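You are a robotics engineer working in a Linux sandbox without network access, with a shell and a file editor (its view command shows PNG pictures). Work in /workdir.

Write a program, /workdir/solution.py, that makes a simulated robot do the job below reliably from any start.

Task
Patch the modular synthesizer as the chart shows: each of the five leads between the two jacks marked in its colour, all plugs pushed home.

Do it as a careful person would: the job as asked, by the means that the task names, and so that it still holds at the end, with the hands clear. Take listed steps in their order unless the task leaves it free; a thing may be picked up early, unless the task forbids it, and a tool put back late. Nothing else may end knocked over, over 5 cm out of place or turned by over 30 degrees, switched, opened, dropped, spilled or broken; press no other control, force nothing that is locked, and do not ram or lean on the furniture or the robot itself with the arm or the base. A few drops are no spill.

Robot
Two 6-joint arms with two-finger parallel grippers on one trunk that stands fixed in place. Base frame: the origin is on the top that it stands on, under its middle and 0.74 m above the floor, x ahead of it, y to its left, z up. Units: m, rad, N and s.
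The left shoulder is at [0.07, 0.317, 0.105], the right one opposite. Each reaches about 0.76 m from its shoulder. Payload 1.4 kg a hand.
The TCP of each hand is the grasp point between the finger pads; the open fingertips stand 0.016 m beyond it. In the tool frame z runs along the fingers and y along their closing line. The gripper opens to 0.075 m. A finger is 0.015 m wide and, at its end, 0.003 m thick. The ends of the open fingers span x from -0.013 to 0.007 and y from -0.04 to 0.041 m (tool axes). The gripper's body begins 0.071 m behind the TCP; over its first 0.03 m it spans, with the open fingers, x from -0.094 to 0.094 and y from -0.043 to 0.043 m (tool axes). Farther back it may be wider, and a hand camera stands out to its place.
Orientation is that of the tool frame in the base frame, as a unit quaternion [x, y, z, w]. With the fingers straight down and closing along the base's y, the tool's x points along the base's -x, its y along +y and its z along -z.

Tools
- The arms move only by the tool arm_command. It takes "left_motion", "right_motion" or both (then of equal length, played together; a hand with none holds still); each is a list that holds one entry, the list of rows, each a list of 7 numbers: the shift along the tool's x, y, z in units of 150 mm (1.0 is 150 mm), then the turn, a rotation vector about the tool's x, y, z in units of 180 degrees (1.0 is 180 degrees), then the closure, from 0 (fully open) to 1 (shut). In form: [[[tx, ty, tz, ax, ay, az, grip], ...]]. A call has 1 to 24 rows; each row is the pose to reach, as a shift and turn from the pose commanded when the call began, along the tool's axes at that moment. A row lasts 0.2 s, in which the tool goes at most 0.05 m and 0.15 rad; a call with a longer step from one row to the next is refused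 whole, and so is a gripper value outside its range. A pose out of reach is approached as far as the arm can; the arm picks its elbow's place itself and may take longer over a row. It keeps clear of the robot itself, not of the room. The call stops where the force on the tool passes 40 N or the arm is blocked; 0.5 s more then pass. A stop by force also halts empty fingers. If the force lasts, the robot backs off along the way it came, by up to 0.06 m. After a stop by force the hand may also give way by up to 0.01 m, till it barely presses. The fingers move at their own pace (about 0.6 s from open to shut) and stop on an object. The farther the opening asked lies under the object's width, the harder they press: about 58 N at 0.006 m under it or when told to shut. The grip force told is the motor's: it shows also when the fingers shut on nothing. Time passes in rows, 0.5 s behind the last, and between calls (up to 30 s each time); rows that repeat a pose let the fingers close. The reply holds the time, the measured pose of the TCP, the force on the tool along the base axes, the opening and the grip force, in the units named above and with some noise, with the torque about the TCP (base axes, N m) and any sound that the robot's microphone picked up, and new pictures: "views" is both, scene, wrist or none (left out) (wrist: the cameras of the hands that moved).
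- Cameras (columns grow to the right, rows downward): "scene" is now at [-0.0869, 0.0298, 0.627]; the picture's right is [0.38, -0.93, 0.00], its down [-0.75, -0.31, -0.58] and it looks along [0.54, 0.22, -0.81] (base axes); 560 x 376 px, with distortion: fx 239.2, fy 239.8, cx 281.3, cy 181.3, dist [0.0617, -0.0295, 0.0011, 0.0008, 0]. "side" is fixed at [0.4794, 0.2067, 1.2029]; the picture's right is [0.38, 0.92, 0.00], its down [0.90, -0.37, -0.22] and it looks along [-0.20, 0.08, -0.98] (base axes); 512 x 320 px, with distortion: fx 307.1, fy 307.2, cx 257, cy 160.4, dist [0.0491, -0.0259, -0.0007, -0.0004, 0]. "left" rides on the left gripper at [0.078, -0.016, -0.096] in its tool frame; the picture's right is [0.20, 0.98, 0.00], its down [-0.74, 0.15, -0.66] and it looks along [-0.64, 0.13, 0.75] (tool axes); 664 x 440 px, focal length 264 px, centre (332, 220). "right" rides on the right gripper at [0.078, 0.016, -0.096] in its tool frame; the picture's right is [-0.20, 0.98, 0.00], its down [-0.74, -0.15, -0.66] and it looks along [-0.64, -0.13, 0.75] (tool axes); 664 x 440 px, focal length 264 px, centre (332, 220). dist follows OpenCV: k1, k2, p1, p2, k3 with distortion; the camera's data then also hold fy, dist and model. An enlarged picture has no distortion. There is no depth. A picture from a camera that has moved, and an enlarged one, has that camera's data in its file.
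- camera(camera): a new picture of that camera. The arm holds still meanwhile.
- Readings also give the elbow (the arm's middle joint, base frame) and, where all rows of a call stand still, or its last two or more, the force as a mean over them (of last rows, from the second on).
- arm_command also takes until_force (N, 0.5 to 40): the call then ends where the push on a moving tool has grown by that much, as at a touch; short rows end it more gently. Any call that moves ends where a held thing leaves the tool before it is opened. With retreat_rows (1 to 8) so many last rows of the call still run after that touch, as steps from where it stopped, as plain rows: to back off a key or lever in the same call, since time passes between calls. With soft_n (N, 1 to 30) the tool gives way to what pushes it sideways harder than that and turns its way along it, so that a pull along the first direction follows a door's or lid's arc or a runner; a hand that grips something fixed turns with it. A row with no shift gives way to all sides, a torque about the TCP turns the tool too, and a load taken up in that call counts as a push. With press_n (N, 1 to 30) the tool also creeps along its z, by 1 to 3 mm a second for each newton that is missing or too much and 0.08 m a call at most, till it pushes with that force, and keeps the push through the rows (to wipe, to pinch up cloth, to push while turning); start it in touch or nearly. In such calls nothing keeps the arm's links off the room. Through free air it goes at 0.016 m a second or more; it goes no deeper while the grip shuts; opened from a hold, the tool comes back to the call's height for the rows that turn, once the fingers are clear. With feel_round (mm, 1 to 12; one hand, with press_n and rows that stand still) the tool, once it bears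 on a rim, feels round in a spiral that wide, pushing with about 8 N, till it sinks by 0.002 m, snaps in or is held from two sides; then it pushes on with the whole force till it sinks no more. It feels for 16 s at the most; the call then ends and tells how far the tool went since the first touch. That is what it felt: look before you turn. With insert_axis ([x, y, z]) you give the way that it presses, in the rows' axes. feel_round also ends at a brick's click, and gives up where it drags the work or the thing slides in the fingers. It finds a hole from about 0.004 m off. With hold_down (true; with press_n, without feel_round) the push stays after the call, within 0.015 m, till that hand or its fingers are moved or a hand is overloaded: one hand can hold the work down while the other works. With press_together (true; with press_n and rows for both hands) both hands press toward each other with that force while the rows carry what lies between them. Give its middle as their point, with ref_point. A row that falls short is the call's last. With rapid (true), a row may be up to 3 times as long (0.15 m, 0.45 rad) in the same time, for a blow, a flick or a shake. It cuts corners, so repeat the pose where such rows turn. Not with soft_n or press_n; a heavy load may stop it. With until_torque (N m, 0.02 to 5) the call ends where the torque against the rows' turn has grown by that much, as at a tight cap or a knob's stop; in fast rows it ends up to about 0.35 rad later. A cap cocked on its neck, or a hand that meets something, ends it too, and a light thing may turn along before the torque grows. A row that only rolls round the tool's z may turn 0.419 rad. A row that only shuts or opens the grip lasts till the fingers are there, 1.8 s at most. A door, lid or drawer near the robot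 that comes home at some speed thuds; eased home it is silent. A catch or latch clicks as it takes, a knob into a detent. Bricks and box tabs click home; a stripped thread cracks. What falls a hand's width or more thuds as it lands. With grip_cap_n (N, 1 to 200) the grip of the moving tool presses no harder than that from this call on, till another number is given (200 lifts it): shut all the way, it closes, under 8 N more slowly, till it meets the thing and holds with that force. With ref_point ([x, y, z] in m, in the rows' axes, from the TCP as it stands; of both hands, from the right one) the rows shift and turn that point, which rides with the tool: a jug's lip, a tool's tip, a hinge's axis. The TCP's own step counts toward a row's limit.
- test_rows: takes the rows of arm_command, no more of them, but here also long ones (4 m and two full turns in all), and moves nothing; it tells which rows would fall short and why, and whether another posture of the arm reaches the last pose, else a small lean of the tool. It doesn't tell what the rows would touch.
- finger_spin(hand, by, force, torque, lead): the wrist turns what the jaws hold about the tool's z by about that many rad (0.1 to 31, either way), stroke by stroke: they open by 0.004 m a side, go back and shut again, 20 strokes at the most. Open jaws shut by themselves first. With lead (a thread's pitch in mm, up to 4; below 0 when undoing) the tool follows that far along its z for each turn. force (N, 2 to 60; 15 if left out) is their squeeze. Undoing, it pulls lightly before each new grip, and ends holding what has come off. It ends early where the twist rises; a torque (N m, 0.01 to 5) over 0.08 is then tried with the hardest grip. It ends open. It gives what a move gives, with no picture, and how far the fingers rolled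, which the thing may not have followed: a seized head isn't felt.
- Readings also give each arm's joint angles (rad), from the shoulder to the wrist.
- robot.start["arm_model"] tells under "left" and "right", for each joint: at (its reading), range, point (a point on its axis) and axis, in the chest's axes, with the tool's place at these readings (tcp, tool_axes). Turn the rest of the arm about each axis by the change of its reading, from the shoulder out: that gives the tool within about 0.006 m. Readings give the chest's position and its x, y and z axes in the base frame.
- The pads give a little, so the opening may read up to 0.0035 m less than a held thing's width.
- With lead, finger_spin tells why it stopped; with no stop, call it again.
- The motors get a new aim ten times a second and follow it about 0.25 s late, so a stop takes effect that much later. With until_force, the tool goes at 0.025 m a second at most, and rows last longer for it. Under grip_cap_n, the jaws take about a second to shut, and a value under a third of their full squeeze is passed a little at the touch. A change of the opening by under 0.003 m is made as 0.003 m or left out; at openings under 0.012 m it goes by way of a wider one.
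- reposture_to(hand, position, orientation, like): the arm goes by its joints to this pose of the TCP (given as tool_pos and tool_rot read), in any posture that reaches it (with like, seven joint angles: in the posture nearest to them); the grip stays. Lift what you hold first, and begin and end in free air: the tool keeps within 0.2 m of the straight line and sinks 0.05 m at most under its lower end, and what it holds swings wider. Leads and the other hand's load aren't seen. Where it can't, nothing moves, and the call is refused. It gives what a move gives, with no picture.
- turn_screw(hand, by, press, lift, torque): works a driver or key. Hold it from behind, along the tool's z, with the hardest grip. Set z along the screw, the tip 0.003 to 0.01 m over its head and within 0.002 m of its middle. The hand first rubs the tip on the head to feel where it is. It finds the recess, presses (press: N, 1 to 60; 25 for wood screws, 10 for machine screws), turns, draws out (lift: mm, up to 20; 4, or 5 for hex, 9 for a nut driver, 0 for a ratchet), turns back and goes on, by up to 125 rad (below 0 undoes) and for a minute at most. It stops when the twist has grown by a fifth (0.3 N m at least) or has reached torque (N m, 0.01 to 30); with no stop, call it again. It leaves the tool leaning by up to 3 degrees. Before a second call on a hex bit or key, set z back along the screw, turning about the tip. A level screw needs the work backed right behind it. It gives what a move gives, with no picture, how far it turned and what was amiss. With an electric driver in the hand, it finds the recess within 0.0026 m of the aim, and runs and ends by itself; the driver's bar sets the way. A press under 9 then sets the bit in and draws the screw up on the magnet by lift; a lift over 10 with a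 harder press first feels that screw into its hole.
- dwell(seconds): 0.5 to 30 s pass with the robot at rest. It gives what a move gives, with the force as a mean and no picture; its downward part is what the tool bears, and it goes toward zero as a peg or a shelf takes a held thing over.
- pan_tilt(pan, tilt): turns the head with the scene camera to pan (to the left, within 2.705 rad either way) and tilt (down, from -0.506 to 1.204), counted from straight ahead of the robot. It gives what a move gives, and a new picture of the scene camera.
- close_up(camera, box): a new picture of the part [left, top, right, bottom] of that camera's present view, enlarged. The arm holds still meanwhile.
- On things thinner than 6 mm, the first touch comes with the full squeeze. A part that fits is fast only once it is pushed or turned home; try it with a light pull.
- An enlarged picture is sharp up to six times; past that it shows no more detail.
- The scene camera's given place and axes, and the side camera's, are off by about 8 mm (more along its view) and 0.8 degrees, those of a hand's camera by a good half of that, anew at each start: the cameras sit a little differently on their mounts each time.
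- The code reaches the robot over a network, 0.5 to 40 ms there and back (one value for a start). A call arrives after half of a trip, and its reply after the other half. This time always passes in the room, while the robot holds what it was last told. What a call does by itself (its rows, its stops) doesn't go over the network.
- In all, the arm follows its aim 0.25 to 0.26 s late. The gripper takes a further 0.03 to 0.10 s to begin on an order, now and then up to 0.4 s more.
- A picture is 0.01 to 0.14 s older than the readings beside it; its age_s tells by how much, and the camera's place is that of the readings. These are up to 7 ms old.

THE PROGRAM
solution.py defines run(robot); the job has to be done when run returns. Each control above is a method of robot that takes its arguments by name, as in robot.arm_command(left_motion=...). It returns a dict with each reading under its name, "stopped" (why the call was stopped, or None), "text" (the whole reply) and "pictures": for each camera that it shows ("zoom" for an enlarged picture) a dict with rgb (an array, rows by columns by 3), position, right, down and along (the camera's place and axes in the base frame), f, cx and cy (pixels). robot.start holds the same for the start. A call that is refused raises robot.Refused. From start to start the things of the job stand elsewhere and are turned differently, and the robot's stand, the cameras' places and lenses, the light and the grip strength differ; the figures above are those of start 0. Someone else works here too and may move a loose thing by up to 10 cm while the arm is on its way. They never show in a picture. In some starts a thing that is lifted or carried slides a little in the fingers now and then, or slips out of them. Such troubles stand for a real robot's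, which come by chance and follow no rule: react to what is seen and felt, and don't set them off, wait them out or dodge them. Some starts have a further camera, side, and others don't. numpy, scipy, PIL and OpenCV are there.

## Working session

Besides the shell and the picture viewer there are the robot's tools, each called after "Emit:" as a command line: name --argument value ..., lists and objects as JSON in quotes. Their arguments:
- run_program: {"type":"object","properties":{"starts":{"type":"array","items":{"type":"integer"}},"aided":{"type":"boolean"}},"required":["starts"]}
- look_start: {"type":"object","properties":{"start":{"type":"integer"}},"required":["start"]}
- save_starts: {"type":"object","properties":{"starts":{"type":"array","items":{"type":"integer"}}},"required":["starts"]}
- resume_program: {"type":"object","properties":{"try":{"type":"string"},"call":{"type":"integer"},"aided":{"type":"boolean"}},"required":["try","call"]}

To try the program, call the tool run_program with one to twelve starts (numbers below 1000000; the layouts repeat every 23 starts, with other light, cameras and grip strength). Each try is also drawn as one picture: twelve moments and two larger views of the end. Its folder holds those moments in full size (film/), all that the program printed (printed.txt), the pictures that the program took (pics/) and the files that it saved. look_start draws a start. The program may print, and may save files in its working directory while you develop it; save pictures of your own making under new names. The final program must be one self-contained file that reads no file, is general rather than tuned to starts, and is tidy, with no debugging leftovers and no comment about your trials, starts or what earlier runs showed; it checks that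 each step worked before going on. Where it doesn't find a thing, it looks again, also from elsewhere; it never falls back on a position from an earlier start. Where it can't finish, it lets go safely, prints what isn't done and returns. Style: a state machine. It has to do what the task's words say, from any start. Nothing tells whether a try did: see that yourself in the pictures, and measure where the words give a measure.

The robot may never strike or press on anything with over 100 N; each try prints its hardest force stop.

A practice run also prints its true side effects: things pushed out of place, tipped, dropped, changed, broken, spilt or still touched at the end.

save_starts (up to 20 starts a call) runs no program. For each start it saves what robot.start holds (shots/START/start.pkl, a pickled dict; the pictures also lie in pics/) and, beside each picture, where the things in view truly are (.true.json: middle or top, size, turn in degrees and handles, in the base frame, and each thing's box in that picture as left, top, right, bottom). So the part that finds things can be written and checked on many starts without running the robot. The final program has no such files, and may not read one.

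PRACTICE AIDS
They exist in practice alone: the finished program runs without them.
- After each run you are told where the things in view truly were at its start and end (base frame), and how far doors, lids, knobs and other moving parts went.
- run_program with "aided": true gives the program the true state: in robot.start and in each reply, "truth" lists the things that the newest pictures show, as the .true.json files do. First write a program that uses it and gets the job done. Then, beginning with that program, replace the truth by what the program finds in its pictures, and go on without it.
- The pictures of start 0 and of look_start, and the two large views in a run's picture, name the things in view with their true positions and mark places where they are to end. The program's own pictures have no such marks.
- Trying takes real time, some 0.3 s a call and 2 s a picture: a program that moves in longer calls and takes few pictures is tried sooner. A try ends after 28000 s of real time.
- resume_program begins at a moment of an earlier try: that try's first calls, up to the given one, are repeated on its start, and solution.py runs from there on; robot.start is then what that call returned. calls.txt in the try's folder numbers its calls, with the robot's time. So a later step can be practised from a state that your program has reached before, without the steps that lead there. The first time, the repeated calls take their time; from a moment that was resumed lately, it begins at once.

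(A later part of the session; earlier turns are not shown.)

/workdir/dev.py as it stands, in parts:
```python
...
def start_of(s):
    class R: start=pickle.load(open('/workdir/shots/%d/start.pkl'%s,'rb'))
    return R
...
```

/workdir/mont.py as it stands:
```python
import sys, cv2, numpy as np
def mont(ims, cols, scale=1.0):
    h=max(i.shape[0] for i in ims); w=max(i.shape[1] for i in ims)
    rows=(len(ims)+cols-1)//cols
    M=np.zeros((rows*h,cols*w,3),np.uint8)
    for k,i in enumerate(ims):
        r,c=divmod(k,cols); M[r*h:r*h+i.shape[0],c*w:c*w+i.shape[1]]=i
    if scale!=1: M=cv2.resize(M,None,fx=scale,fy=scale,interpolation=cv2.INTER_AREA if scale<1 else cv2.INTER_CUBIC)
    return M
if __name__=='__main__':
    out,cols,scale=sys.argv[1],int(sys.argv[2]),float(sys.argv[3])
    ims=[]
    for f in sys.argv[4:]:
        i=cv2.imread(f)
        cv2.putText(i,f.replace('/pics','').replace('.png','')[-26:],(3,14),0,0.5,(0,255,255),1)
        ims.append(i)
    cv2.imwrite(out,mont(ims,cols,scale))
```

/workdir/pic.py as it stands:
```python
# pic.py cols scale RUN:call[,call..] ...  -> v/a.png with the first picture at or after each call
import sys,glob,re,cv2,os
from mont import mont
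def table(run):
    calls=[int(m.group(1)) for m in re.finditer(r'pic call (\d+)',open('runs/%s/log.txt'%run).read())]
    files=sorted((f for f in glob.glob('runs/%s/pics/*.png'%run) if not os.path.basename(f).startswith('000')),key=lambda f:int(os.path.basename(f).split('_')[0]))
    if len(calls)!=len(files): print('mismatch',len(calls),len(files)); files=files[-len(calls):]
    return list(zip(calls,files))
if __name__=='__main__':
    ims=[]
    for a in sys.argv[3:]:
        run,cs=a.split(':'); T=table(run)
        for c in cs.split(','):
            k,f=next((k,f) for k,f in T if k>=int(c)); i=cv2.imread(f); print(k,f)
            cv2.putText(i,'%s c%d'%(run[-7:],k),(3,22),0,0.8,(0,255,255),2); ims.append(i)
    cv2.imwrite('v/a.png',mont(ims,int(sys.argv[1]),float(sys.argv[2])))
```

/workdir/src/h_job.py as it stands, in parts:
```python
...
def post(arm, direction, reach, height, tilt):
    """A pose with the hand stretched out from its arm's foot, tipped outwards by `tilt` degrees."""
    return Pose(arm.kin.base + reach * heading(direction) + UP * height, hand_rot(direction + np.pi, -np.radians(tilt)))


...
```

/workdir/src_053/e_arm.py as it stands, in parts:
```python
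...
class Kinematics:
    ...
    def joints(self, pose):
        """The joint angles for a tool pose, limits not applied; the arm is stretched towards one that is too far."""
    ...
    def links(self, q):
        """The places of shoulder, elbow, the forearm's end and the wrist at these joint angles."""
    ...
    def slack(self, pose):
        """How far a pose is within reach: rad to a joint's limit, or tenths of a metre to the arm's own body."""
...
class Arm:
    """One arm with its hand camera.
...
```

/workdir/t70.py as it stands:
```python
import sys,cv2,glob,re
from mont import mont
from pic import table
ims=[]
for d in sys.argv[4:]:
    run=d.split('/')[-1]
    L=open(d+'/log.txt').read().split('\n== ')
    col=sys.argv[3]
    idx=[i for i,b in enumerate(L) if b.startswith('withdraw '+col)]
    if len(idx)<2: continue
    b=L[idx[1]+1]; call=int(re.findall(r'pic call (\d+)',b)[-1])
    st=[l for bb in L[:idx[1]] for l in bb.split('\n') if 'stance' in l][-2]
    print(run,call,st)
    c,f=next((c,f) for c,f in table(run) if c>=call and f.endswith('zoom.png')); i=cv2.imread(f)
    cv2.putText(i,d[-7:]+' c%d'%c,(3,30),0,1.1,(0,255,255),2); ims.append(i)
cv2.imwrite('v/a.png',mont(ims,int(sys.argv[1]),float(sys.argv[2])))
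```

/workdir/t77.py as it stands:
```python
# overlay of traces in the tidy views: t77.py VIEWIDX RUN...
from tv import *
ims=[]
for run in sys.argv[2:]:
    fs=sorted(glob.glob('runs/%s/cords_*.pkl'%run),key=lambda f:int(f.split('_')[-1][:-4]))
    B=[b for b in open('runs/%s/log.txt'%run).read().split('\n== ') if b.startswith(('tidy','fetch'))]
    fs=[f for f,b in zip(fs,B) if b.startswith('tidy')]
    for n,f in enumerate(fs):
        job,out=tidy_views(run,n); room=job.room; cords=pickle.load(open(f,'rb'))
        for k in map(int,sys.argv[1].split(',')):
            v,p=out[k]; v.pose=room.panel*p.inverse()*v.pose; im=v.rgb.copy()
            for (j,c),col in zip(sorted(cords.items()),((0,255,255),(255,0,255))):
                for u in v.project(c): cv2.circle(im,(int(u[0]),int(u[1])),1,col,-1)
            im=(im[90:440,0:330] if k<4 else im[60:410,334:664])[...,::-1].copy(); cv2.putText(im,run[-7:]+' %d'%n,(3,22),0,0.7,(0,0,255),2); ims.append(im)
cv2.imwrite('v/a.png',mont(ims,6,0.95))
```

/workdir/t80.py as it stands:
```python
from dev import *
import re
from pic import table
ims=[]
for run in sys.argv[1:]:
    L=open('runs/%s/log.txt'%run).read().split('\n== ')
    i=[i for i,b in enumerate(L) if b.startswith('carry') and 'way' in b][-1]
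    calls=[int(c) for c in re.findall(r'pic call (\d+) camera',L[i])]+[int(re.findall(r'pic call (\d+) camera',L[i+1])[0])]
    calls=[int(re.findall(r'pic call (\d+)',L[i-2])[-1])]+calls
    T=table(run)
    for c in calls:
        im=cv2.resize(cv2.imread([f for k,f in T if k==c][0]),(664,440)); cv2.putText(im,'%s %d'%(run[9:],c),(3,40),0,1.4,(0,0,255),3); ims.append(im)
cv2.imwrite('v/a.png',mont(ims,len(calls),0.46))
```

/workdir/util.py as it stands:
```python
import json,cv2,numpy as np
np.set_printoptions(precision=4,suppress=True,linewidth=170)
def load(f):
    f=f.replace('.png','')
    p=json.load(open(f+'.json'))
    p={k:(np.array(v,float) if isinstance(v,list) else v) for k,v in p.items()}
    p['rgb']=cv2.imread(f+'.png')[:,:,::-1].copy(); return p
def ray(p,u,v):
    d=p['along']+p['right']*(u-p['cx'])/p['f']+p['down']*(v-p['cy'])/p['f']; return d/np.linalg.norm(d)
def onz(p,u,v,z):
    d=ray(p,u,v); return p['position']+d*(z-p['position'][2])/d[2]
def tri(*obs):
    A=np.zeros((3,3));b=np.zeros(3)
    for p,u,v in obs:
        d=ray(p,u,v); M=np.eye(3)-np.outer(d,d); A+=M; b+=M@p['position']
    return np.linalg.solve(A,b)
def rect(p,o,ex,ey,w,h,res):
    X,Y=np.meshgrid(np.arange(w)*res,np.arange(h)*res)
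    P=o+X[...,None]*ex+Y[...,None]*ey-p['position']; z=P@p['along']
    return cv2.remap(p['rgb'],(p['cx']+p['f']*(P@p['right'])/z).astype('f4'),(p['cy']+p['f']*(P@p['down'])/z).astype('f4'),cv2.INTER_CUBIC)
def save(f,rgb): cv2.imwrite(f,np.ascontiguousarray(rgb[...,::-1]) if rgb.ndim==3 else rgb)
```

Emit:
run_program --starts '[94,95,102,109,115,116,124,130,135,137]'

```text
start 94: the program ran to its end; ended at 203 s after 188 calls; force stops 0; side effects: none; picture: runs/057_start94/film.png
truly, at the start (base frame, m): red patch lead middle [0.288, 0.696, 0.003]; red patch plug middle [0.3, 0.571, 0.007], turned 178.0 degrees; red patch plug middle [0.26, 0.574, 0.007], turned 178.0 degrees; yellow patch lead middle [0.201, -0.286, 0.003]; yellow patch plug middle [0.252, -0.172, 0.007], turned -31.0 degrees; yellow patch plug middle [0.286, -0.194, 0.007], turned -32.0 degrees; green patch lead middle [0.481, 0.741, 0.003]; green patch plug middle [0.455, 0.617, 0.007], turned 152.0 degrees; green patch plug middle [0.421, 0.637, 0.007], turned 151.0 degrees; blue patch lead middle [0.34, -0.217, 0.003]; blue patch plug middle [0.324, -0.094, 0.007], turned 0.0 degrees; blue patch plug middle [0.364, -0.095, 0.007], turned 0.0 degrees; purple patch lead middle [0.469, -0.289, 0.003]; purple patch plug middle [0.416, -0.175, 0.007], turned 18.0 degrees; purple patch plug middle [0.455, -0.165, 0.007], turned 17.0 degrees; modular synthesizer middle [0.239, 0.204, 0.04], turned -91.0 degrees
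truly, at the end (base frame, m): red patch lead middle [0.288, 0.696, 0.003]; red patch plug middle [0.3, 0.571, 0.007], turned 178.0 degrees; red patch plug middle [0.26, 0.574, 0.007], turned 178.0 degrees; yellow patch lead middle [0.134, 0.223, 0.13]; yellow patch plug middle [0.213, 0.205, 0.074], turned -114.0 degrees; yellow patch plug middle [0.17, 0.267, 0.074], turned 141.0 degrees; green patch lead middle [0.481, 0.741, 0.003]; green patch plug middle [0.455, 0.617, 0.007], turned 152.0 degrees; green patch plug middle [0.421, 0.637, 0.007], turned 151.0 degrees; blue patch lead middle [0.34, -0.217, 0.003]; blue patch plug middle [0.324, -0.094, 0.007], turned -2.0 degrees; blue patch plug middle [0.364, -0.095, 0.007], turned 0.0 degrees; purple patch lead middle [0.469, -0.289, 0.003]; purple patch plug middle [0.416, -0.175, 0.007], turned 18.0 degrees; purple patch plug middle [0.455, -0.165, 0.007], turned 17.0 degrees; modular synthesizer middle [0.239, 0.204, 0.04], turned -91.0 degrees
seated 2 home 2 hitches 0

start 95: the program ran to its end; ended at 188 s after 174 calls; force stops 0; side effects: none; picture: runs/057_start95/film.png
truly, at the start (base frame, m): red patch lead middle [0.313, 0.777, 0.003]; red patch plug middle [0.297, 0.653, 0.007], turned 165.0 degrees; red patch plug middle [0.259, 0.664, 0.007], turned 166.0 degrees; yellow patch lead middle [0.342, -0.123, 0.009]; yellow patch plug middle [0.36, -0.037, 0.007], turned 22.0 degrees; yellow patch plug middle [0.397, -0.023, 0.007], turned 22.0 degrees; green patch lead middle [0.476, 0.693, 0.003]; green patch plug middle [0.459, 0.57, 0.007], turned 164.0 degrees; green patch plug middle [0.42, 0.581, 0.007], turned 165.0 degrees; blue patch lead middle [0.317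, -0.282, 0.003]; blue patch plug middle [0.285, -0.162, 0.007], turned 96.0 degrees; blue patch plug middle [0.325, -0.157, 0.007], turned 8.0 degrees; purple patch lead middle [0.401, -0.285, 0.003]; purple patch plug middle [0.363, -0.166, 0.007], turned 4.0 degrees; purple patch plug middle [0.403, -0.16, 0.007], turned 11.0 degrees; modular synthesizer middle [0.249, 0.208, 0.04], turned -88.0 degrees
truly, at the end (base frame, m): red patch lead middle [0.313, 0.777, 0.003]; red patch plug middle [0.297, 0.653, 0.007], turned 165.0 degrees; red patch plug middle [0.259, 0.664, 0.007], turned 166.0 degrees; yellow patch lead middle [0.14, 0.213, 0.125]; yellow patch plug middle [0.177, 0.268, 0.074], turned -50.0 degrees; yellow patch plug middle [0.223, 0.207, 0.074], turned -54.0 degrees; green patch lead middle [0.476, 0.693, 0.003]; green patch plug middle [0.459, 0.57, 0.007], turned 164.0 degrees; green patch plug middle [0.42, 0.581, 0.007], turned 165.0 degrees; blue patch lead middle [0.317, -0.282, 0.003]; blue patch plug middle [0.283, -0.162, 0.007], turned 7.0 degrees; blue patch plug middle [0.325, -0.157, 0.007], turned 6.0 degrees; purple patch lead middle [0.401, -0.285, 0.003]; purple patch plug middle [0.363, -0.166, 0.007], turned 8.0 degrees; purple patch plug middle [0.403, -0.16, 0.007], turned 11.0 degrees; modular synthesizer middle [0.249, 0.208, 0.04], turned -88.0 degrees
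seated 2 home 2 hitches 0

start 102: the program ran to its end; ended at 184 s after 179 calls; force stops 0; side effects: ms yellow lead is still touched; picture: runs/057_start102/film.png
truly, at the start (base frame, m): red patch lead middle [0.301, 0.762, 0.003]; red patch plug middle [0.286, 0.637, 0.007], turned 167.0 degrees; red patch plug middle [0.248, 0.649, 0.007], turned 164.0 degrees; yellow patch lead middle [0.308, -0.192, 0.003]; yellow patch plug middle [0.25, -0.082, 0.007], turned 20.0 degrees; yellow patch plug middle [0.288, -0.069, 0.007], turned 21.0 degrees; green patch lead middle [0.376, 0.8, 0.003]; green patch plug middle [0.397, 0.678, 0.007], turned -177.0 degrees; green patch plug middle [0.357, 0.676, 0.007], turned -177.0 degrees; blue patch lead middle [0.371, -0.299, 0.003]; blue patch plug middle [0.347, -0.174, 0.007], turned -88.0 degrees; blue patch plug middle [0.386, -0.177, 0.007], turned 2.0 degrees; purple patch lead middle [0.473, -0.269, 0.005]; purple patch plug middle [0.444, -0.149, 0.007], turned -166.0 degrees; purple patch plug middle [0.485, -0.151, 0.008], turned -102.0 degrees; maple block middle [0.66, -0.04, 0.135], turned 90.0 degrees
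truly, at the end (base frame, m): red patch lead middle [0.301, 0.762, 0.003]; red patch plug middle [0.286, 0.637, 0.007], turned 167.0 degrees; red patch plug middle [0.248, 0.649, 0.007], turned 164.0 degrees; yellow patch lead middle [0.152, 0.253, 0.186]; yellow patch plug middle [0.204, 0.232, 0.074], turned -84.0 degrees; yellow patch plug middle [0.157, 0.291, 0.074], turned -33.0 degrees; green patch lead middle [0.376, 0.8, 0.003]; green patch plug middle [0.397, 0.678, 0.007], turned -177.0 degrees; green patch plug middle [0.357, 0.676, 0.007], turned -177.0 degrees; blue patch lead middle [0.371, -0.299, 0.003]; blue patch plug middle [0.347, -0.174, 0.007], turned 5.0 degrees; blue patch plug middle [0.386, -0.177, 0.007], turned 1.0 degrees; purple patch lead middle [0.473, -0.269, 0.005]; purple patch plug middle [0.444, -0.149, 0.007], turned -166.0 degrees; purple patch plug middle [0.485, -0.151, 0.008], turned -102.0 degrees; modular synthesizer middle [0.231, 0.234, 0.04], turned -86.0 degrees
seated 2 home 2 hitches 0

start 109: the program ran to its end; ended at 187 s after 174 calls; force stops 0; side effects: none; picture: runs/057_start109/film.png
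truly, at the start (base frame, m): red patch lead middle [0.308, 0.838, 0.004]; red patch plug middle [0.286, 0.714, 0.007], turned -13.0 degrees; red patch plug middle [0.248, 0.729, 0.007], turned -19.0 degrees; yellow patch lead middle [0.283, -0.188, 0.003]; yellow patch plug middle [0.238, -0.071, 0.007], turned 14.0 degrees; yellow patch plug middle [0.277, -0.063, 0.007], turned 13.0 degrees; green patch lead middle [0.375, 0.83, 0.01]; green patch plug middle [0.428, 0.722, 0.007], turned -150.0 degrees; green patch plug middle [0.386, 0.706, 0.007], turned -178.0 degrees; blue patch lead middle [0.413, -0.103, 0.003]; blue patch plug middle [0.377, 0.005, 0.007], turned 27.0 degrees; blue patch plug middle [0.413, 0.023, 0.007], turned 27.0 degrees; purple patch lead middle [0.486, -0.211, 0.003]; purple patch plug middle [0.429, -0.1, 0.007], turned 107.0 degrees; purple patch plug middle [0.467, -0.087, 0.007], turned 20.0 degrees; modular synthesizer middle [0.233, 0.325, 0.04], turned -95.0 degrees
truly, at the end (base frame, m): red patch lead middle [0.308, 0.838, 0.004]; red patch plug middle [0.286, 0.714, 0.007], turned -13.0 degrees; red patch plug middle [0.248, 0.729, 0.007], turned -19.0 degrees; yellow patch lead middle [0.198, 0.382, 0.108]; yellow patch plug middle [0.17, 0.393, 0.074], turned -75.0 degrees; yellow patch plug middle [0.207, 0.327, 0.074], turned -54.0 degrees; green patch lead middle [0.375, 0.83, 0.01]; green patch plug middle [0.428, 0.722, 0.007], turned -150.0 degrees; green patch plug middle [0.386, 0.706, 0.007], turned -178.0 degrees; blue patch lead middle [0.413, -0.103, 0.003]; blue patch plug middle [0.377, 0.005, 0.007], turned 27.0 degrees; blue patch plug middle [0.413, 0.023, 0.007], turned 27.0 degrees; purple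 patch lead middle [0.486, -0.211, 0.003]; purple patch plug middle [0.429, -0.1, 0.007], turned 107.0 degrees; purple patch plug middle [0.467, -0.087, 0.007], turned 20.0 degrees; modular synthesizer middle [0.233, 0.325, 0.04], turned -95.0 degrees
seated 2 home 2 hitches 0

start 115: the program ran to its end; ended at 177 s after 173 calls; force stops 0; side effects: none; picture: runs/057_start115/film.png
truly, at the start (base frame, m): red patch lead middle [0.25, 0.752, 0.003]; red patch plug middle [0.289, 0.633, 0.007], turned -169.0 degrees; red patch plug middle [0.249, 0.627, 0.007], turned -169.0 degrees; yellow patch lead middle [0.272, -0.258, 0.003]; yellow patch plug middle [0.257, -0.134, 0.007], turned 0.0 degrees; yellow patch plug middle [0.297, -0.136, 0.007], turned -1.0 degrees; green patch lead middle [0.371, 0.716, 0.003]; green patch plug middle [0.412, 0.597, 0.007], turned -168.0 degrees; green patch plug middle [0.373, 0.591, 0.007], turned -168.0 degrees; blue patch lead middle [0.383, -0.141, 0.003]; blue patch plug middle [0.339, -0.024, 0.007], turned 14.0 degrees; blue patch plug middle [0.378, -0.016, 0.007], turned 15.0 degrees; purple patch lead middle [0.5, -0.245, 0.003]; purple patch plug middle [0.421, -0.148, 0.007], turned -152.0 degrees; purple patch plug middle [0.455, -0.129, 0.007], turned 29.0 degrees; modular synthesizer middle [0.23, 0.317, 0.04], turned -92.0 degrees
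truly, at the end (base frame, m): red patch lead middle [0.25, 0.752, 0.003]; red patch plug middle [0.289, 0.633, 0.007], turned -169.0 degrees; red patch plug middle [0.249, 0.627, 0.007], turned -169.0 degrees; yellow patch lead middle [0.174, 0.33, 0.19]; yellow patch plug middle [0.204, 0.318, 0.074], turned -51.0 degrees; yellow patch plug middle [0.162, 0.381, 0.074], turned -55.0 degrees; green patch lead middle [0.371, 0.716, 0.003]; green patch plug middle [0.412, 0.597, 0.007], turned -168.0 degrees; green patch plug middle [0.373, 0.591, 0.007], turned -168.0 degrees; blue patch lead middle [0.383, -0.141, 0.003]; blue patch plug middle [0.339, -0.024, 0.007], turned 12.0 degrees; blue patch plug middle [0.378, -0.016, 0.007], turned 15.0 degrees; purple patch lead middle [0.5, -0.245, 0.003]; purple patch plug middle [0.421, -0.148, 0.007], turned -152.0 degrees; purple patch plug middle [0.455, -0.129, 0.007], turned 29.0 degrees; modular synthesizer middle [0.23, 0.317, 0.04], turned -92.0 degrees
seated 2 home 2 hitches 0

start 116: the program ran to its end; ended at 172 s after 171 calls; force stops 0; side effects: none; picture: runs/057_start116/film.png
truly, at the start (base frame, m): red patch lead middle [0.346, 0.647, 0.003]; red patch plug middle [0.417, 0.544, 0.007], turned -153.0 degrees; red patch plug middle [0.381, 0.527, 0.007], turned -153.0 degrees; yellow patch lead middle [0.288, -0.19, 0.003]; yellow patch plug middle [0.27, -0.066, 0.007], turned 1.0 degrees; yellow patch plug middle [0.31, -0.067, 0.007], turned 1.0 degrees; green patch lead middle [0.438, 0.762, 0.003]; green patch plug middle [0.441, 0.637, 0.007], turned 174.0 degrees; green patch plug middle [0.401, 0.643, 0.007], turned 174.0 degrees; blue patch lead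 middle [0.391, -0.151, 0.003]; blue patch plug middle [0.419, -0.029, 0.007], turned -20.0 degrees; blue patch plug middle [0.456, -0.044, 0.007], turned -20.0 degrees; purple patch lead middle [0.504, -0.278, 0.002]; purple patch plug middle [0.425, -0.182, 0.007], turned -170.0 degrees; purple patch plug middle [0.459, -0.162, 0.007], turned 29.0 degrees; modular synthesizer middle [0.24, 0.276, 0.04], turned -95.0 degrees
truly, at the end (base frame, m): red patch lead middle [0.346, 0.647, 0.003]; red patch plug middle [0.417, 0.544, 0.007], turned -153.0 degrees; red patch plug middle [0.381, 0.527, 0.007], turned -153.0 degrees; yellow patch lead middle [0.159, 0.288, 0.176]; yellow patch plug middle [0.214, 0.279, 0.074], turned -85.0 degrees; yellow patch plug middle [0.176, 0.344, 0.074], turned -93.0 degrees; green patch lead middle [0.438, 0.762, 0.003]; green patch plug middle [0.441, 0.637, 0.007], turned 174.0 degrees; green patch plug middle [0.401, 0.643, 0.007], turned 174.0 degrees; blue patch lead middle [0.391, -0.151, 0.003]; blue patch plug middle [0.419, -0.029, 0.007], turned -20.0 degrees; blue patch plug middle [0.456, -0.044, 0.007], turned -20.0 degrees; purple patch lead middle [0.504, -0.278, 0.002]; purple patch plug middle [0.425, -0.182, 0.007], turned -170.0 degrees; purple patch plug middle [0.459, -0.162, 0.007], turned 29.0 degrees; modular synthesizer middle [0.24, 0.276, 0.04], turned -95.0 degrees
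seated 2 home 2 hitches 0

start 124: the program ran to its end; ended at 216 s after 201 calls; force stops 0; side effects: none; picture: runs/057_start124/film.png
truly, at the start (base frame, m): red patch lead middle [0.242, 0.728, 0.003]; red patch plug middle [0.285, 0.611, 0.007], turned -167.0 degrees; red patch plug middle [0.246, 0.603, 0.007], turned -167.0 degrees; yellow patch lead middle [0.3, -0.201, 0.003]; yellow patch plug middle [0.267, -0.08, 0.007], turned 8.0 degrees; yellow patch plug middle [0.307, -0.076, 0.007], turned 8.0 degrees; green patch lead middle [0.416, 0.731, 0.003]; green patch plug middle [0.379, 0.611, 0.007], turned 155.0 degrees; green patch plug middle [0.343, 0.629, 0.007], turned 156.0 degrees; blue patch lead middle [0.364, -0.245, 0.003]; blue patch plug middle [0.346, -0.122, 0.007], turned 1.0 degrees; blue patch plug middle [0.386, -0.122, 0.007], turned 1.0 degrees; purple patch lead middle [0.425, -0.289, 0.003]; purple patch plug middle [0.432, -0.164, 0.007], turned -10.0 degrees; purple patch plug middle [0.471, -0.173, 0.007], turned -11.0 degrees; modular synthesizer middle [0.236, 0.28, 0.04], turned -86.0 degrees
truly, at the end (base frame, m): red patch lead middle [0.242, 0.728, 0.003]; red patch plug middle [0.285, 0.611, 0.007], turned -167.0 degrees; red patch plug middle [0.246, 0.603, 0.007], turned -167.0 degrees; yellow patch lead middle [0.155, 0.289, 0.18]; yellow patch plug middle [0.21, 0.279, 0.074], turned -77.0 degrees; yellow patch plug middle [0.162, 0.338, 0.074], turned -95.0 degrees; green patch lead middle [0.416, 0.731, 0.003]; green patch plug middle [0.379, 0.611, 0.007], turned 155.0 degrees; green patch plug middle [0.343, 0.629, 0.007], turned 156.0 degrees; blue patch lead middle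 [0.364, -0.245, 0.003]; blue patch plug middle [0.346, -0.122, 0.007], turned 1.0 degrees; blue patch plug middle [0.386, -0.122, 0.007], turned 1.0 degrees; purple patch lead middle [0.425, -0.289, 0.003]; purple patch plug middle [0.432, -0.164, 0.007], turned -10.0 degrees; purple patch plug middle [0.471, -0.173, 0.007], turned -11.0 degrees; modular synthesizer middle [0.236, 0.28, 0.04], turned -86.0 degrees
seated 2 home 2 hitches 0

start 130: the program ran to its end; ended at 201 s after 182 calls; force stops 0; side effects: none; picture: runs/057_start130/film.png
truly, at the start (base frame, m): red patch lead middle [0.327, 0.78, 0.003]; red patch plug middle [0.263, 0.672, 0.007], turned 142.0 degrees; red patch plug middle [0.232, 0.697, 0.007], turned 143.0 degrees; yellow patch lead middle [0.363, -0.154, 0.003]; yellow patch plug middle [0.356, -0.043, 0.007], turned 14.0 degrees; yellow patch plug middle [0.395, -0.033, 0.007], turned 16.0 degrees; green patch lead middle [0.377, 0.638, 0.003]; green patch plug middle [0.46, 0.544, 0.007], turned -146.0 degrees; green patch plug middle [0.426, 0.523, 0.007], turned -146.0 degrees; blue patch lead middle [0.227, -0.183, 0.003]; blue patch plug middle [0.255, -0.062, 0.007], turned -20.0 degrees; blue patch plug middle [0.292, -0.077, 0.007], turned -20.0 degrees; purple patch lead middle [0.37, -0.249, 0.003]; purple patch plug middle [0.417, -0.133, 0.007], turned -29.0 degrees; purple patch plug middle [0.451, -0.153, 0.007], turned -29.0 degrees; modular synthesizer middle [0.251, 0.273, 0.04], turned -89.0 degrees
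truly, at the end (base frame, m): red patch lead middle [0.327, 0.78, 0.003]; red patch plug middle [0.263, 0.672, 0.007], turned 142.0 degrees; red patch plug middle [0.232, 0.697, 0.007], turned 143.0 degrees; yellow patch lead middle [0.18, 0.315, 0.183]; yellow patch plug middle [0.18, 0.334, 0.074], turned 137.0 degrees; yellow patch plug middle [0.225, 0.273, 0.074], turned -33.0 degrees; green patch lead middle [0.377, 0.638, 0.003]; green patch plug middle [0.46, 0.544, 0.007], turned -146.0 degrees; green patch plug middle [0.426, 0.523, 0.007], turned -146.0 degrees; blue patch lead middle [0.222, -0.178, 0.003]; blue patch plug middle [0.255, -0.062, 0.007], turned -22.0 degrees; blue patch plug middle [0.27, -0.062, 0.007], turned 162.0 degrees; purple patch lead middle [0.37, -0.249, 0.003]; purple patch plug middle [0.417, -0.133, 0.007], turned -29.0 degrees; purple patch plug middle [0.451, -0.153, 0.007], turned -29.0 degrees; modular synthesizer middle [0.251, 0.273, 0.04], turned -89.0 degrees
seated 2 home 2 hitches 0

start 135: the program ran to its end; ended at 211 s after 204 calls; force stops 0; side effects: none; picture: runs/057_start135/film.png
truly, at the start (base frame, m): red patch lead middle [0.27, 0.766, 0.003]; red patch plug middle [0.282, 0.641, 0.007], turned 178.0 degrees; red patch plug middle [0.242, 0.643, 0.007], turned 179.0 degrees; yellow patch lead middle [0.309, -0.251, 0.004]; yellow patch plug middle [0.25, -0.14, 0.007], turned 22.0 degrees; yellow patch plug middle [0.279, -0.131, 0.007], turned 15.0 degrees; green patch lead middle [0.457, 0.687, 0.003]; green patch plug middle [0.453, 0.562, 0.007], turned 171.0 degrees; green patch plug middle [0.414, 0.569, 0.007], turned 171.0 degrees; blue patch lead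 middle [0.35, -0.258, 0.004]; blue patch plug middle [0.347, -0.137, 0.007], turned 1.0 degrees; blue patch plug middle [0.386, -0.136, 0.007], turned 162.0 degrees; purple patch lead middle [0.486, -0.146, 0.003]; purple patch plug middle [0.432, -0.033, 0.007], turned 18.0 degrees; purple patch plug middle [0.471, -0.022, 0.007], turned 18.0 degrees; modular synthesizer middle [0.229, 0.221, 0.04], turned -86.0 degrees
truly, at the end (base frame, m): red patch lead middle [0.27, 0.766, 0.003]; red patch plug middle [0.282, 0.641, 0.007], turned 178.0 degrees; red patch plug middle [0.242, 0.643, 0.007], turned 179.0 degrees; yellow patch lead middle [0.206, 0.207, 0.123]; yellow patch plug middle [0.203, 0.219, 0.074], turned -87.0 degrees; yellow patch plug middle [0.155, 0.278, 0.074], turned -158.0 degrees; green patch lead middle [0.457, 0.687, 0.003]; green patch plug middle [0.453, 0.562, 0.007], turned 171.0 degrees; green patch plug middle [0.414, 0.569, 0.007], turned 171.0 degrees; blue patch lead middle [0.161, 0.151, 0.091]; blue patch plug middle [0.096, 0.071, 0.024], turned 47.0 degrees; blue patch plug middle [0.117, 0.073, 0.017], turned 48.0 degrees; purple patch lead middle [0.486, -0.146, 0.003]; purple patch plug middle [0.432, -0.033, 0.007], turned 18.0 degrees; purple patch plug middle [0.471, -0.022, 0.007], turned 18.0 degrees; modular synthesizer middle [0.229, 0.221, 0.04], turned -86.0 degrees
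seated 2 home 2 hitches 0

start 137: the program ran to its end; ended at 180 s after 175 calls; force stops 0; side effects: none; picture: runs/057_start137/film.png
truly, at the start (base frame, m): red patch lead middle [0.234, 0.796, 0.003]; red patch plug middle [0.294, 0.685, 0.007], turned -159.0 degrees; red patch plug middle [0.256, 0.672, 0.007], turned -159.0 degrees; yellow patch lead middle [0.301, -0.231, 0.003]; yellow patch plug middle [0.248, -0.117, 0.007], turned 17.0 degrees; yellow patch plug middle [0.287, -0.107, 0.007], turned 17.0 degrees; green patch lead middle [0.372, 0.692, 0.003]; green patch plug middle [0.36, 0.568, 0.007], turned 167.0 degrees; green patch plug middle [0.321, 0.578, 0.007], turned 167.0 degrees; blue patch lead middle [0.374, -0.292, 0.003]; blue patch plug middle [0.333, -0.174, 0.007], turned 12.0 degrees; blue patch plug middle [0.373, -0.168, 0.007], turned 12.0 degrees; purple patch lead middle [0.412, -0.148, 0.003]; purple patch plug middle [0.38, -0.028, 0.007], turned 8.0 degrees; purple patch plug middle [0.419, -0.024, 0.007], turned 7.0 degrees; modular synthesizer middle [0.247, 0.206, 0.04], turned -91.0 degrees
truly, at the end (base frame, m): red patch lead middle [0.234, 0.796, 0.003]; red patch plug middle [0.294, 0.685, 0.007], turned -159.0 degrees; red patch plug middle [0.256, 0.672, 0.007], turned -159.0 degrees; yellow patch lead middle [0.155, 0.214, 0.165]; yellow patch plug middle [0.221, 0.207, 0.074], turned -81.0 degrees; yellow patch plug middle [0.178, 0.27, 0.074], turned -126.0 degrees; green patch lead middle [0.372, 0.692, 0.003]; green patch plug middle [0.36, 0.568, 0.007], turned 167.0 degrees; green patch plug middle [0.321, 0.578, 0.007], turned 167.0 degrees; blue patch lead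 middle [0.374, -0.292, 0.003]; blue patch plug middle [0.333, -0.174, 0.007], turned 12.0 degrees; blue patch plug middle [0.373, -0.168, 0.007], turned 12.0 degrees; purple patch lead middle [0.412, -0.148, 0.003]; purple patch plug middle [0.379, -0.028, 0.007], turned 6.0 degrees; purple patch plug middle [0.419, -0.024, 0.007], turned 7.0 degrees; modular synthesizer middle [0.247, 0.206, 0.04], turned -91.0 degrees
seated 2 home 2 hitches 0
```

```bash
cd /workdir; python3 t70.py 5 0.6 yellow runs/057_* | cut -c1-100; grep -h way runs/057_*/log.txt | awk '{printf "%s ",$2} NR%4==0{print ""}'
```

```text
057_start102 179       stance (1, 2) r0.093 pitch0 1.30 -153
057_start109 174       stance (1, 2) r0.135 pitch5 0.54 156
057_start115 173       stance (1, 2) r0.123 pitch4 0.60 155
057_start116 171       stance (1, 2) r0.114 pitch3 0.59 143
057_start124 201       stance (1, 2) r0.105 pitch1 0.80 -132
057_start130 182       stance (1, 2) r0.114 pitch3 0.56 139
057_start135 204       stance (1, 2) r0.090 pitch0 1.05 -162
057_start137 175       stance (1, 2) r0.115 pitch3 0.49 108
057_start94 188       stance (1, 2) r0.108 pitch2 0.69 107
057_start95 174       stance (1, 2) r0.115 pitch3 0.98 106
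w114 w69 w21 w-91 
w125 w71 w38 w-21 
w117 w70 w35 w-32 
w115 w69 w31 w-57 
w113 w67 w25 w-69 
w109 w63 w22 w-69 
w103 w63 w14 w-89 
w100 w53 w4 w-97 
w95 w52 w4 w-95 
w204 w158 w108 w3 
```

View /workdir/v/a.png

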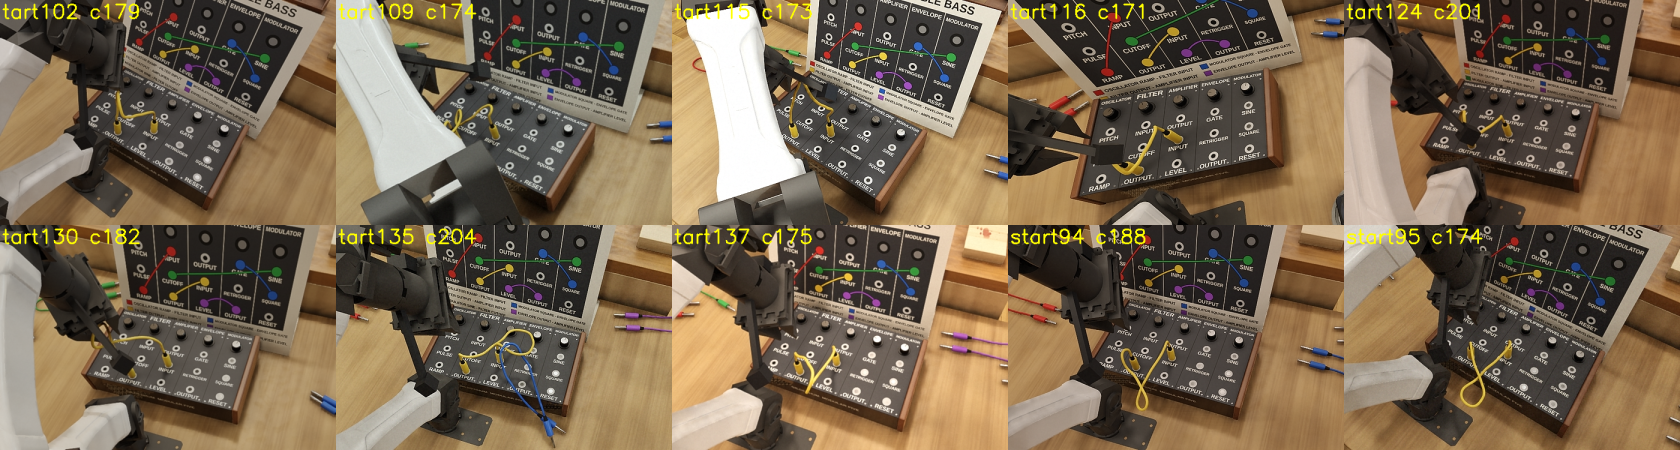

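```bash
cd /workdir; python3 t80.py 057_start95 057_start116 057_start109 057_start124
```

```text
(no output)
```

View /workdir/v/a.png

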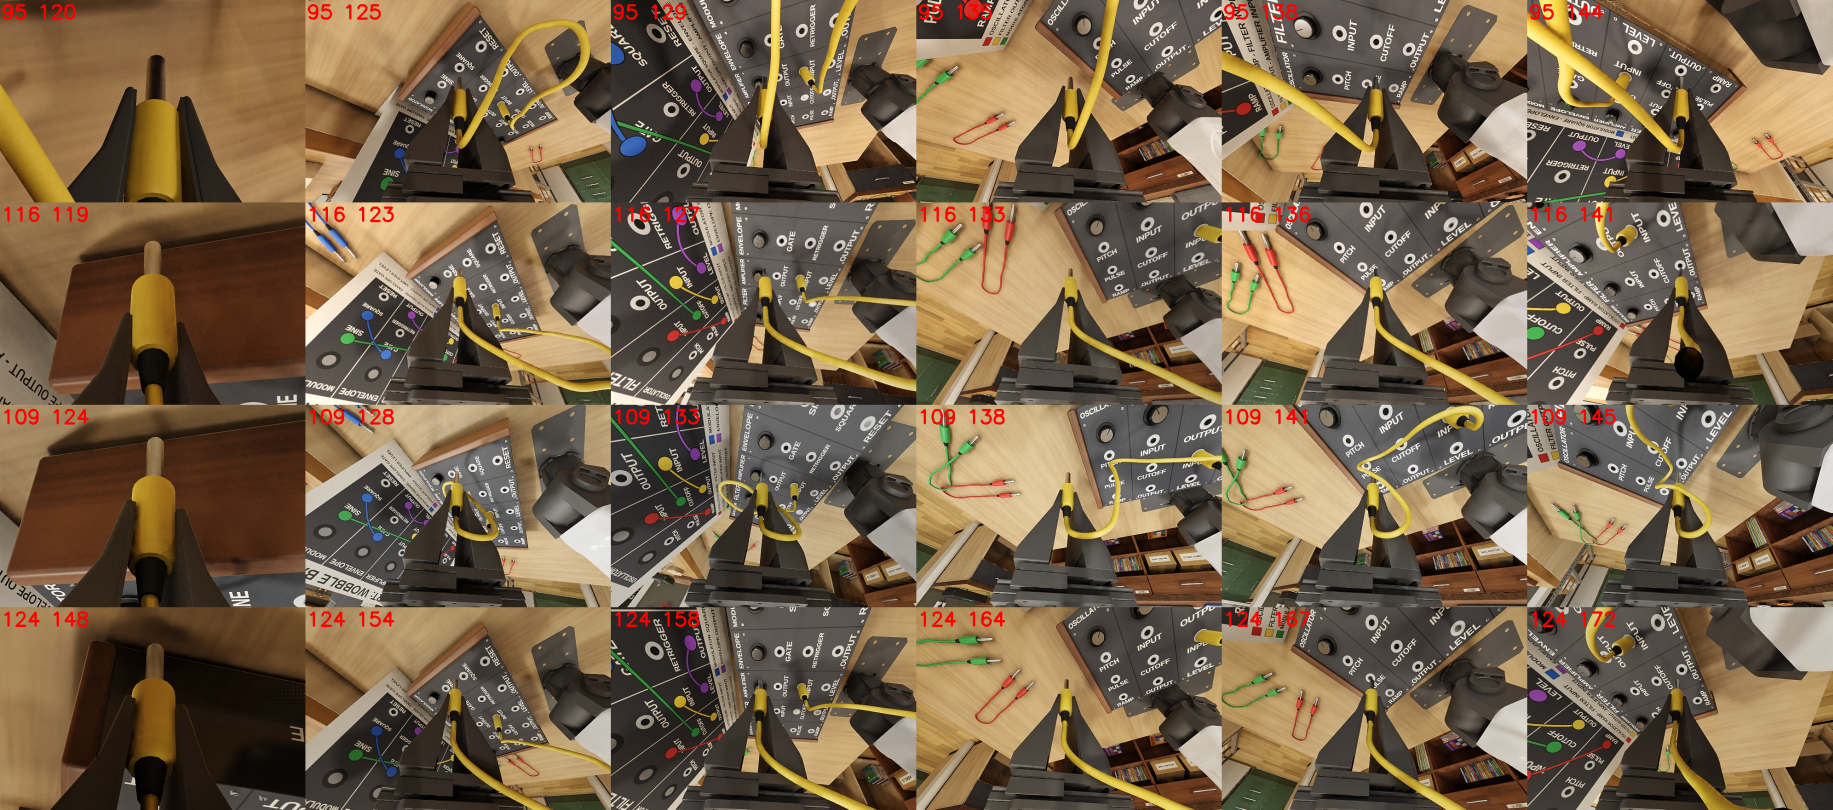

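```bash
cd /workdir; for s in 116 115 130 95; do echo $s; grep -E "^== (tidy|haul|shed|recover)|cords|middle|  haul|HITCH" runs/055_start$s/log.txt | cut -c1-200; done; python3 t77.py 1,5 055_start116 055_start115
```

```text
116
== tidy yellow call 174 t180
      cords y(1, 2) n26 r0.112 y(2, 1) n22 r0.059
      middle (1, 2) r0.034 at [0.081 0.327 0.164] (2, 1) r0.059 at [0.118 0.315 0.127]
      haul (array([0.18 , 0.283, 0.14 ]), array([-0.91,  0.41,  0.03]), array([14., 14.]), array([ 0.37, -0.17, -0.91]), 155, 11, array([0.228, 0.288, 0.14 ]), 155)
== haul yellow call 211 t213
== tidy yellow call 238 t243
      cords y(1, 2) n34 r0.025 y(2, 1) n27 r0.076
      middle (1, 2) r0.023 at [0.087 0.296 0.154] (2, 1) r0.048 at [0.103 0.278 0.163]
      haul (array([0.158, 0.334, 0.169]), array([-0.48, -0.49,  0.72]), array([14., 14.]), array([ 0.6 ,  0.23, -0.77]), -158, 15, array([0.198, 0.356, 0.147]), -158)
== haul yellow call 280 t281
== tidy yellow call 312 t314
      cords y(1, 2) n25 r0.118 y(2, 1) n31 r0.044
      middle (1, 2) r0.068 at [0.121 0.331 0.195] (2, 1) r0.038 at [0.095 0.318 0.179]
      haul (array([0.183, 0.353, 0.141]), array([-0.82, -0.36,  0.44]), array([14., 14.]), array([ 0.13,  0.06, -0.99]), -156, 6, array([0.192, 0.352, 0.14 ]), -156)
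== haul yellow call 351 t349
== tidy yellow call 375 t374
      cords y(1, 2) n22 r0.116 y(2, 1) n28 r0.074
      middle (1, 2) r0.077 at [0.13  0.333 0.192] (2, 1) r0.039 at [0.099 0.301 0.178]
      haul (array([0.159, 0.34 , 0.172]), array([-0.65, -0.13,  0.75]), array([14., 14.]), array([ 0.61,  0.22, -0.77]), -160, 16, array([0.212, 0.364, 0.161]), -160)
== haul yellow call 414 t408
== tidy yellow call 430 t427
      cords y(1, 2) n34 r0.043 y(2, 1) n28 r0.070
      middle (1, 2) r0.039 at [0.099 0.313 0.163] (2, 1) r0.039 at [0.099 0.3   0.177]
      haul (array([0.173, 0.296, 0.14 ]), array([-0.96,  0.29,  0.05]), array([14., 14.]), array([ 0.39, -0.12, -0.91]), 163, 13, array([0.241, 0.294, 0.153]), 163)
115
== tidy yellow call 173 t185
      cords y(1, 2) n34 r0.128 y(2, 1) n28 r0.070
      middle (1, 2) r0.030 at [0.077 0.325 0.189] (2, 1) r0.031 at [0.079 0.324 0.184]
      haul None
130
HITCH the plug has slipped
== recover yellow call 83 t102
== tidy yellow call 326 t362
      cords y(1, 2) n34 r0.077 y(2, 1) n34 r0.078
      middle (1, 2) r0.095 at [0.212 0.269 0.128] (2, 1) r0.078 at [0.18  0.331 0.129]
      haul (array([0.18 , 0.329, 0.134]), array([ 0.27,  0.34, -0.9 ]), array([14., 14.]), array([ 0.32,  0.28, -0.9 ]), -160, 17, array([0.303, 0.331, 0.209]), -160)
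== haul yellow call 363 t397
== tidy yellow call 393 t426
      cords y(1, 2) n34 r0.092 y(2, 1) n34 r0.088
      middle (1, 2) r0.092 at [0.16  0.29  0.092] (2, 1) r0.088 at [0.176 0.353 0.075]
      haul (array([0.172, 0.284, 0.104]), array([-0.65,  0.34, -0.68]), array([14., 14.]), array([ 0.51,  0.27, -0.82]), 174, 23, array([0.248, 0.386, 0.2  ]), 173)
== haul yellow call 432 t461
== tidy yellow call 470 t499
      cords y(1, 2) n29 r0.125 y(2, 1) n34 r0.093
      middle (1, 2) r0.164 at [0.221 0.272 0.067] (2, 1) r0.093 at [0.165 0.329 0.077]
      haul None
95
      cords y(2, 1) n55 r0.190
      middle (2, 1) r0.248 at [0.179 0.058 0.104]
      haul (array([0.236, 0.039, 0.074]), array([ 0.51, -0.83, -0.21]), array([14., 14.]), array([ 0.,  0., -1.]), 125, 11, array([ 0.222, -0.002,  0.166]), 125)
== haul yellow call 148 t172
== tidy yellow call 243 t280
      cords y(1, 2) n34 r0.040 y(2, 1) n34 r0.102
      middle (1, 2) r0.040 at [0.091 0.276 0.15 ] (2, 1) r0.102 at [0.182 0.263 0.094]
      haul (array([0.158, 0.255, 0.134]), array([0.91, 0.42, 0.06]), array([14., 14.]), array([ 0.48, -0.03, -0.88]), -144, 16, array([0.275, 0.242, 0.181]), -144)
== haul yellow call 279 t317
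== tidy yellow call 311 t357
      cords y(1, 2) n34 r0.103 y(2, 1) n34 r0.102
      middle (1, 2) r0.148 at [0.221 0.205 0.106] (2, 1) r0.102 at [0.179 0.264 0.109]
      haul None
```

View /workdir/v/a.png

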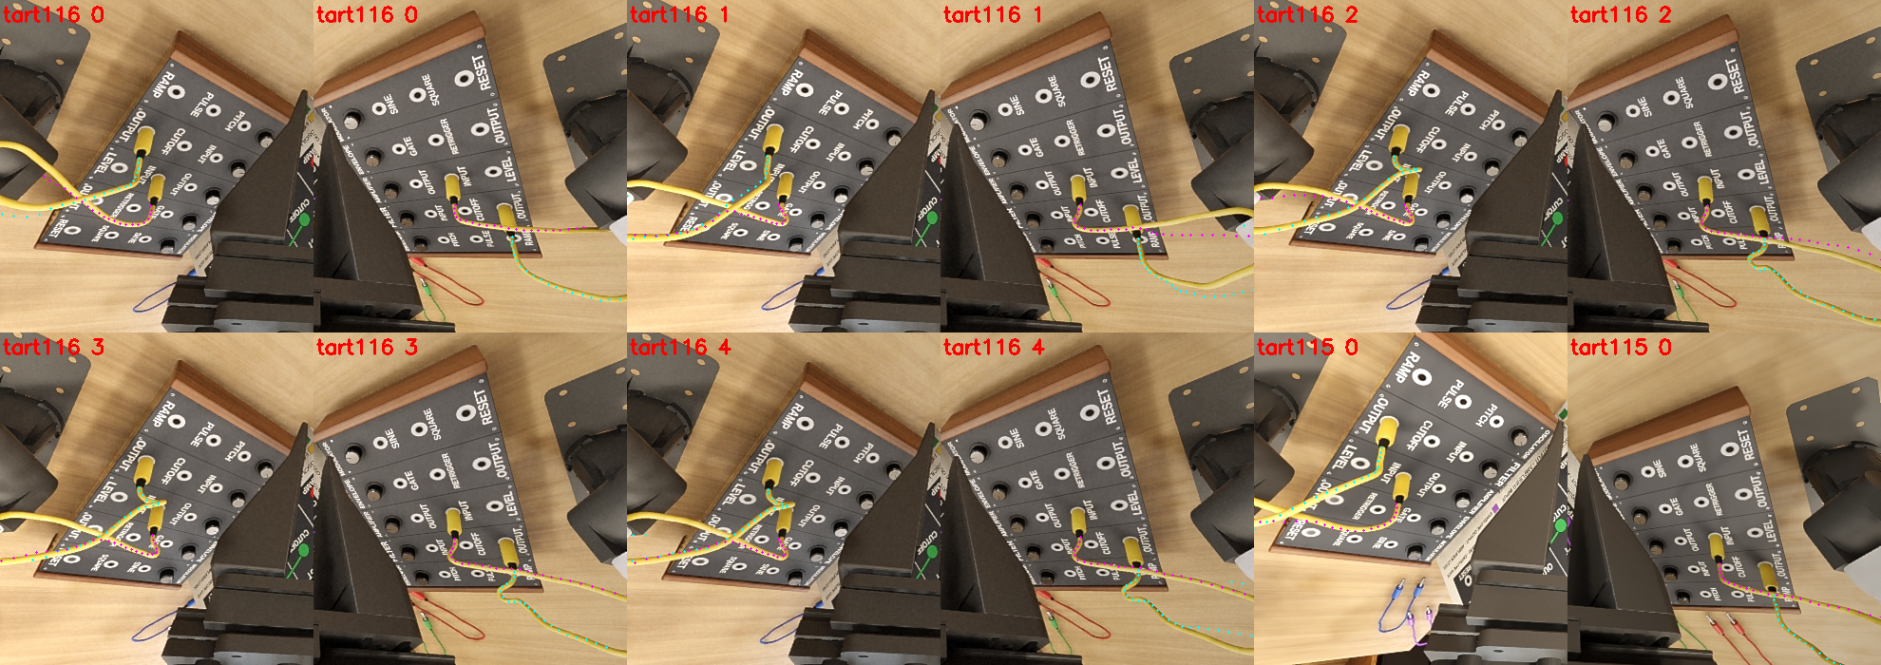

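```bash
cd /workdir; ls runs/054_start115 runs/054_start115/film | grep -v state_ | head -40; cat > t82.py <<'E'
from dev import *
R=start_of(0); a=Arm(R,'left'); k=a.kin
for d,r,h,t in ((2.4,0.29,0.24,25),(2.4,0.42,0.24,35),(2.2,0.5,0.24,45),(1.52,0.36,0.18,17)):
    p=post(a,d,r,h,t); print(d,r,k.slack(p),k.joints(p).round(2),(k.links(k.joints(p))).round(3).tolist())
print(k.range,k.base,k.shoulder)
E
python3 t82.py; python3 - <<'E'
import cv2,glob
from mont import mont
ims=[]
for s in (115,116):
    fs=sorted(glob.glob('/workdir/runs/054_start%d/film/*'%s)); print(fs[-3:])
    ims+= [cv2.imread(f) for f in fs[-2:]]
cv2.imwrite('/workdir/v/a.png',mont(ims,2,0.9))
E
```

```text
runs/054_start115:
calls.txt
cords_1351.pkl
film
film.png
log.txt
pics
printed.txt
solution.py

runs/054_start115/film:
00_0s.png
01_48s.png
02_93s.png
03_132s.png
04_205s.png
05_314s.png
06_480s.png
07_624s.png
08_771s.png
09_902s.png
10_1109s.png
11_1306s.png
2.4 0.29 0.1833102695357942 [-2.4  -0.07  1.44  1.34  1.57  0.  ] [[0.045, 0.314, 0.105], [0.06, 0.3, 0.368], [-0.108, 0.454, 0.476], [-0.131, 0.475, 0.409]]
2.4 0.42 0.18324853769552707 [-2.4   0.26  1.14  1.14  1.57  0.  ] [[0.045, 0.314, 0.105], [-0.005, 0.359, 0.36], [-0.175, 0.515, 0.462], [-0.206, 0.544, 0.401]]
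2.2 0.5 0.38322826638157936 [-2.2   0.42  1.01  0.93  1.57  0.  ] [[0.048, 0.316, 0.105], [-0.015, 0.403, 0.346], [-0.153, 0.592, 0.441], [-0.183, 0.634, 0.389]]
1.52 0.36 0.25174096931229206 [-1.52  0.26  1.3   1.28  1.57  0.  ] [[0.061, 0.32, 0.105], [0.064, 0.387, 0.36], [0.077, 0.631, 0.423], [0.078, 0.653, 0.352]]
[[-2.5831  3.0194]
 [-1.5359  2.0595]
 [ 0.0349  3.0543]
 [-1.5359  1.5359]
 [ 0.0349  3.1067]
 [-2.0595  2.0595]] [0.0599 0.3001 0.    ] [0.02   0.1049]
['/workdir/runs/054_start115/film/09_902s.png', '/workdir/runs/054_start115/film/10_1109s.png', '/workdir/runs/054_start115/film/11_1306s.png']
['/workdir/runs/054_start116/film/09_951s.png', '/workdir/runs/054_start116/film/10_1172s.png', '/workdir/runs/054_start116/film/11_1403s.png']
```

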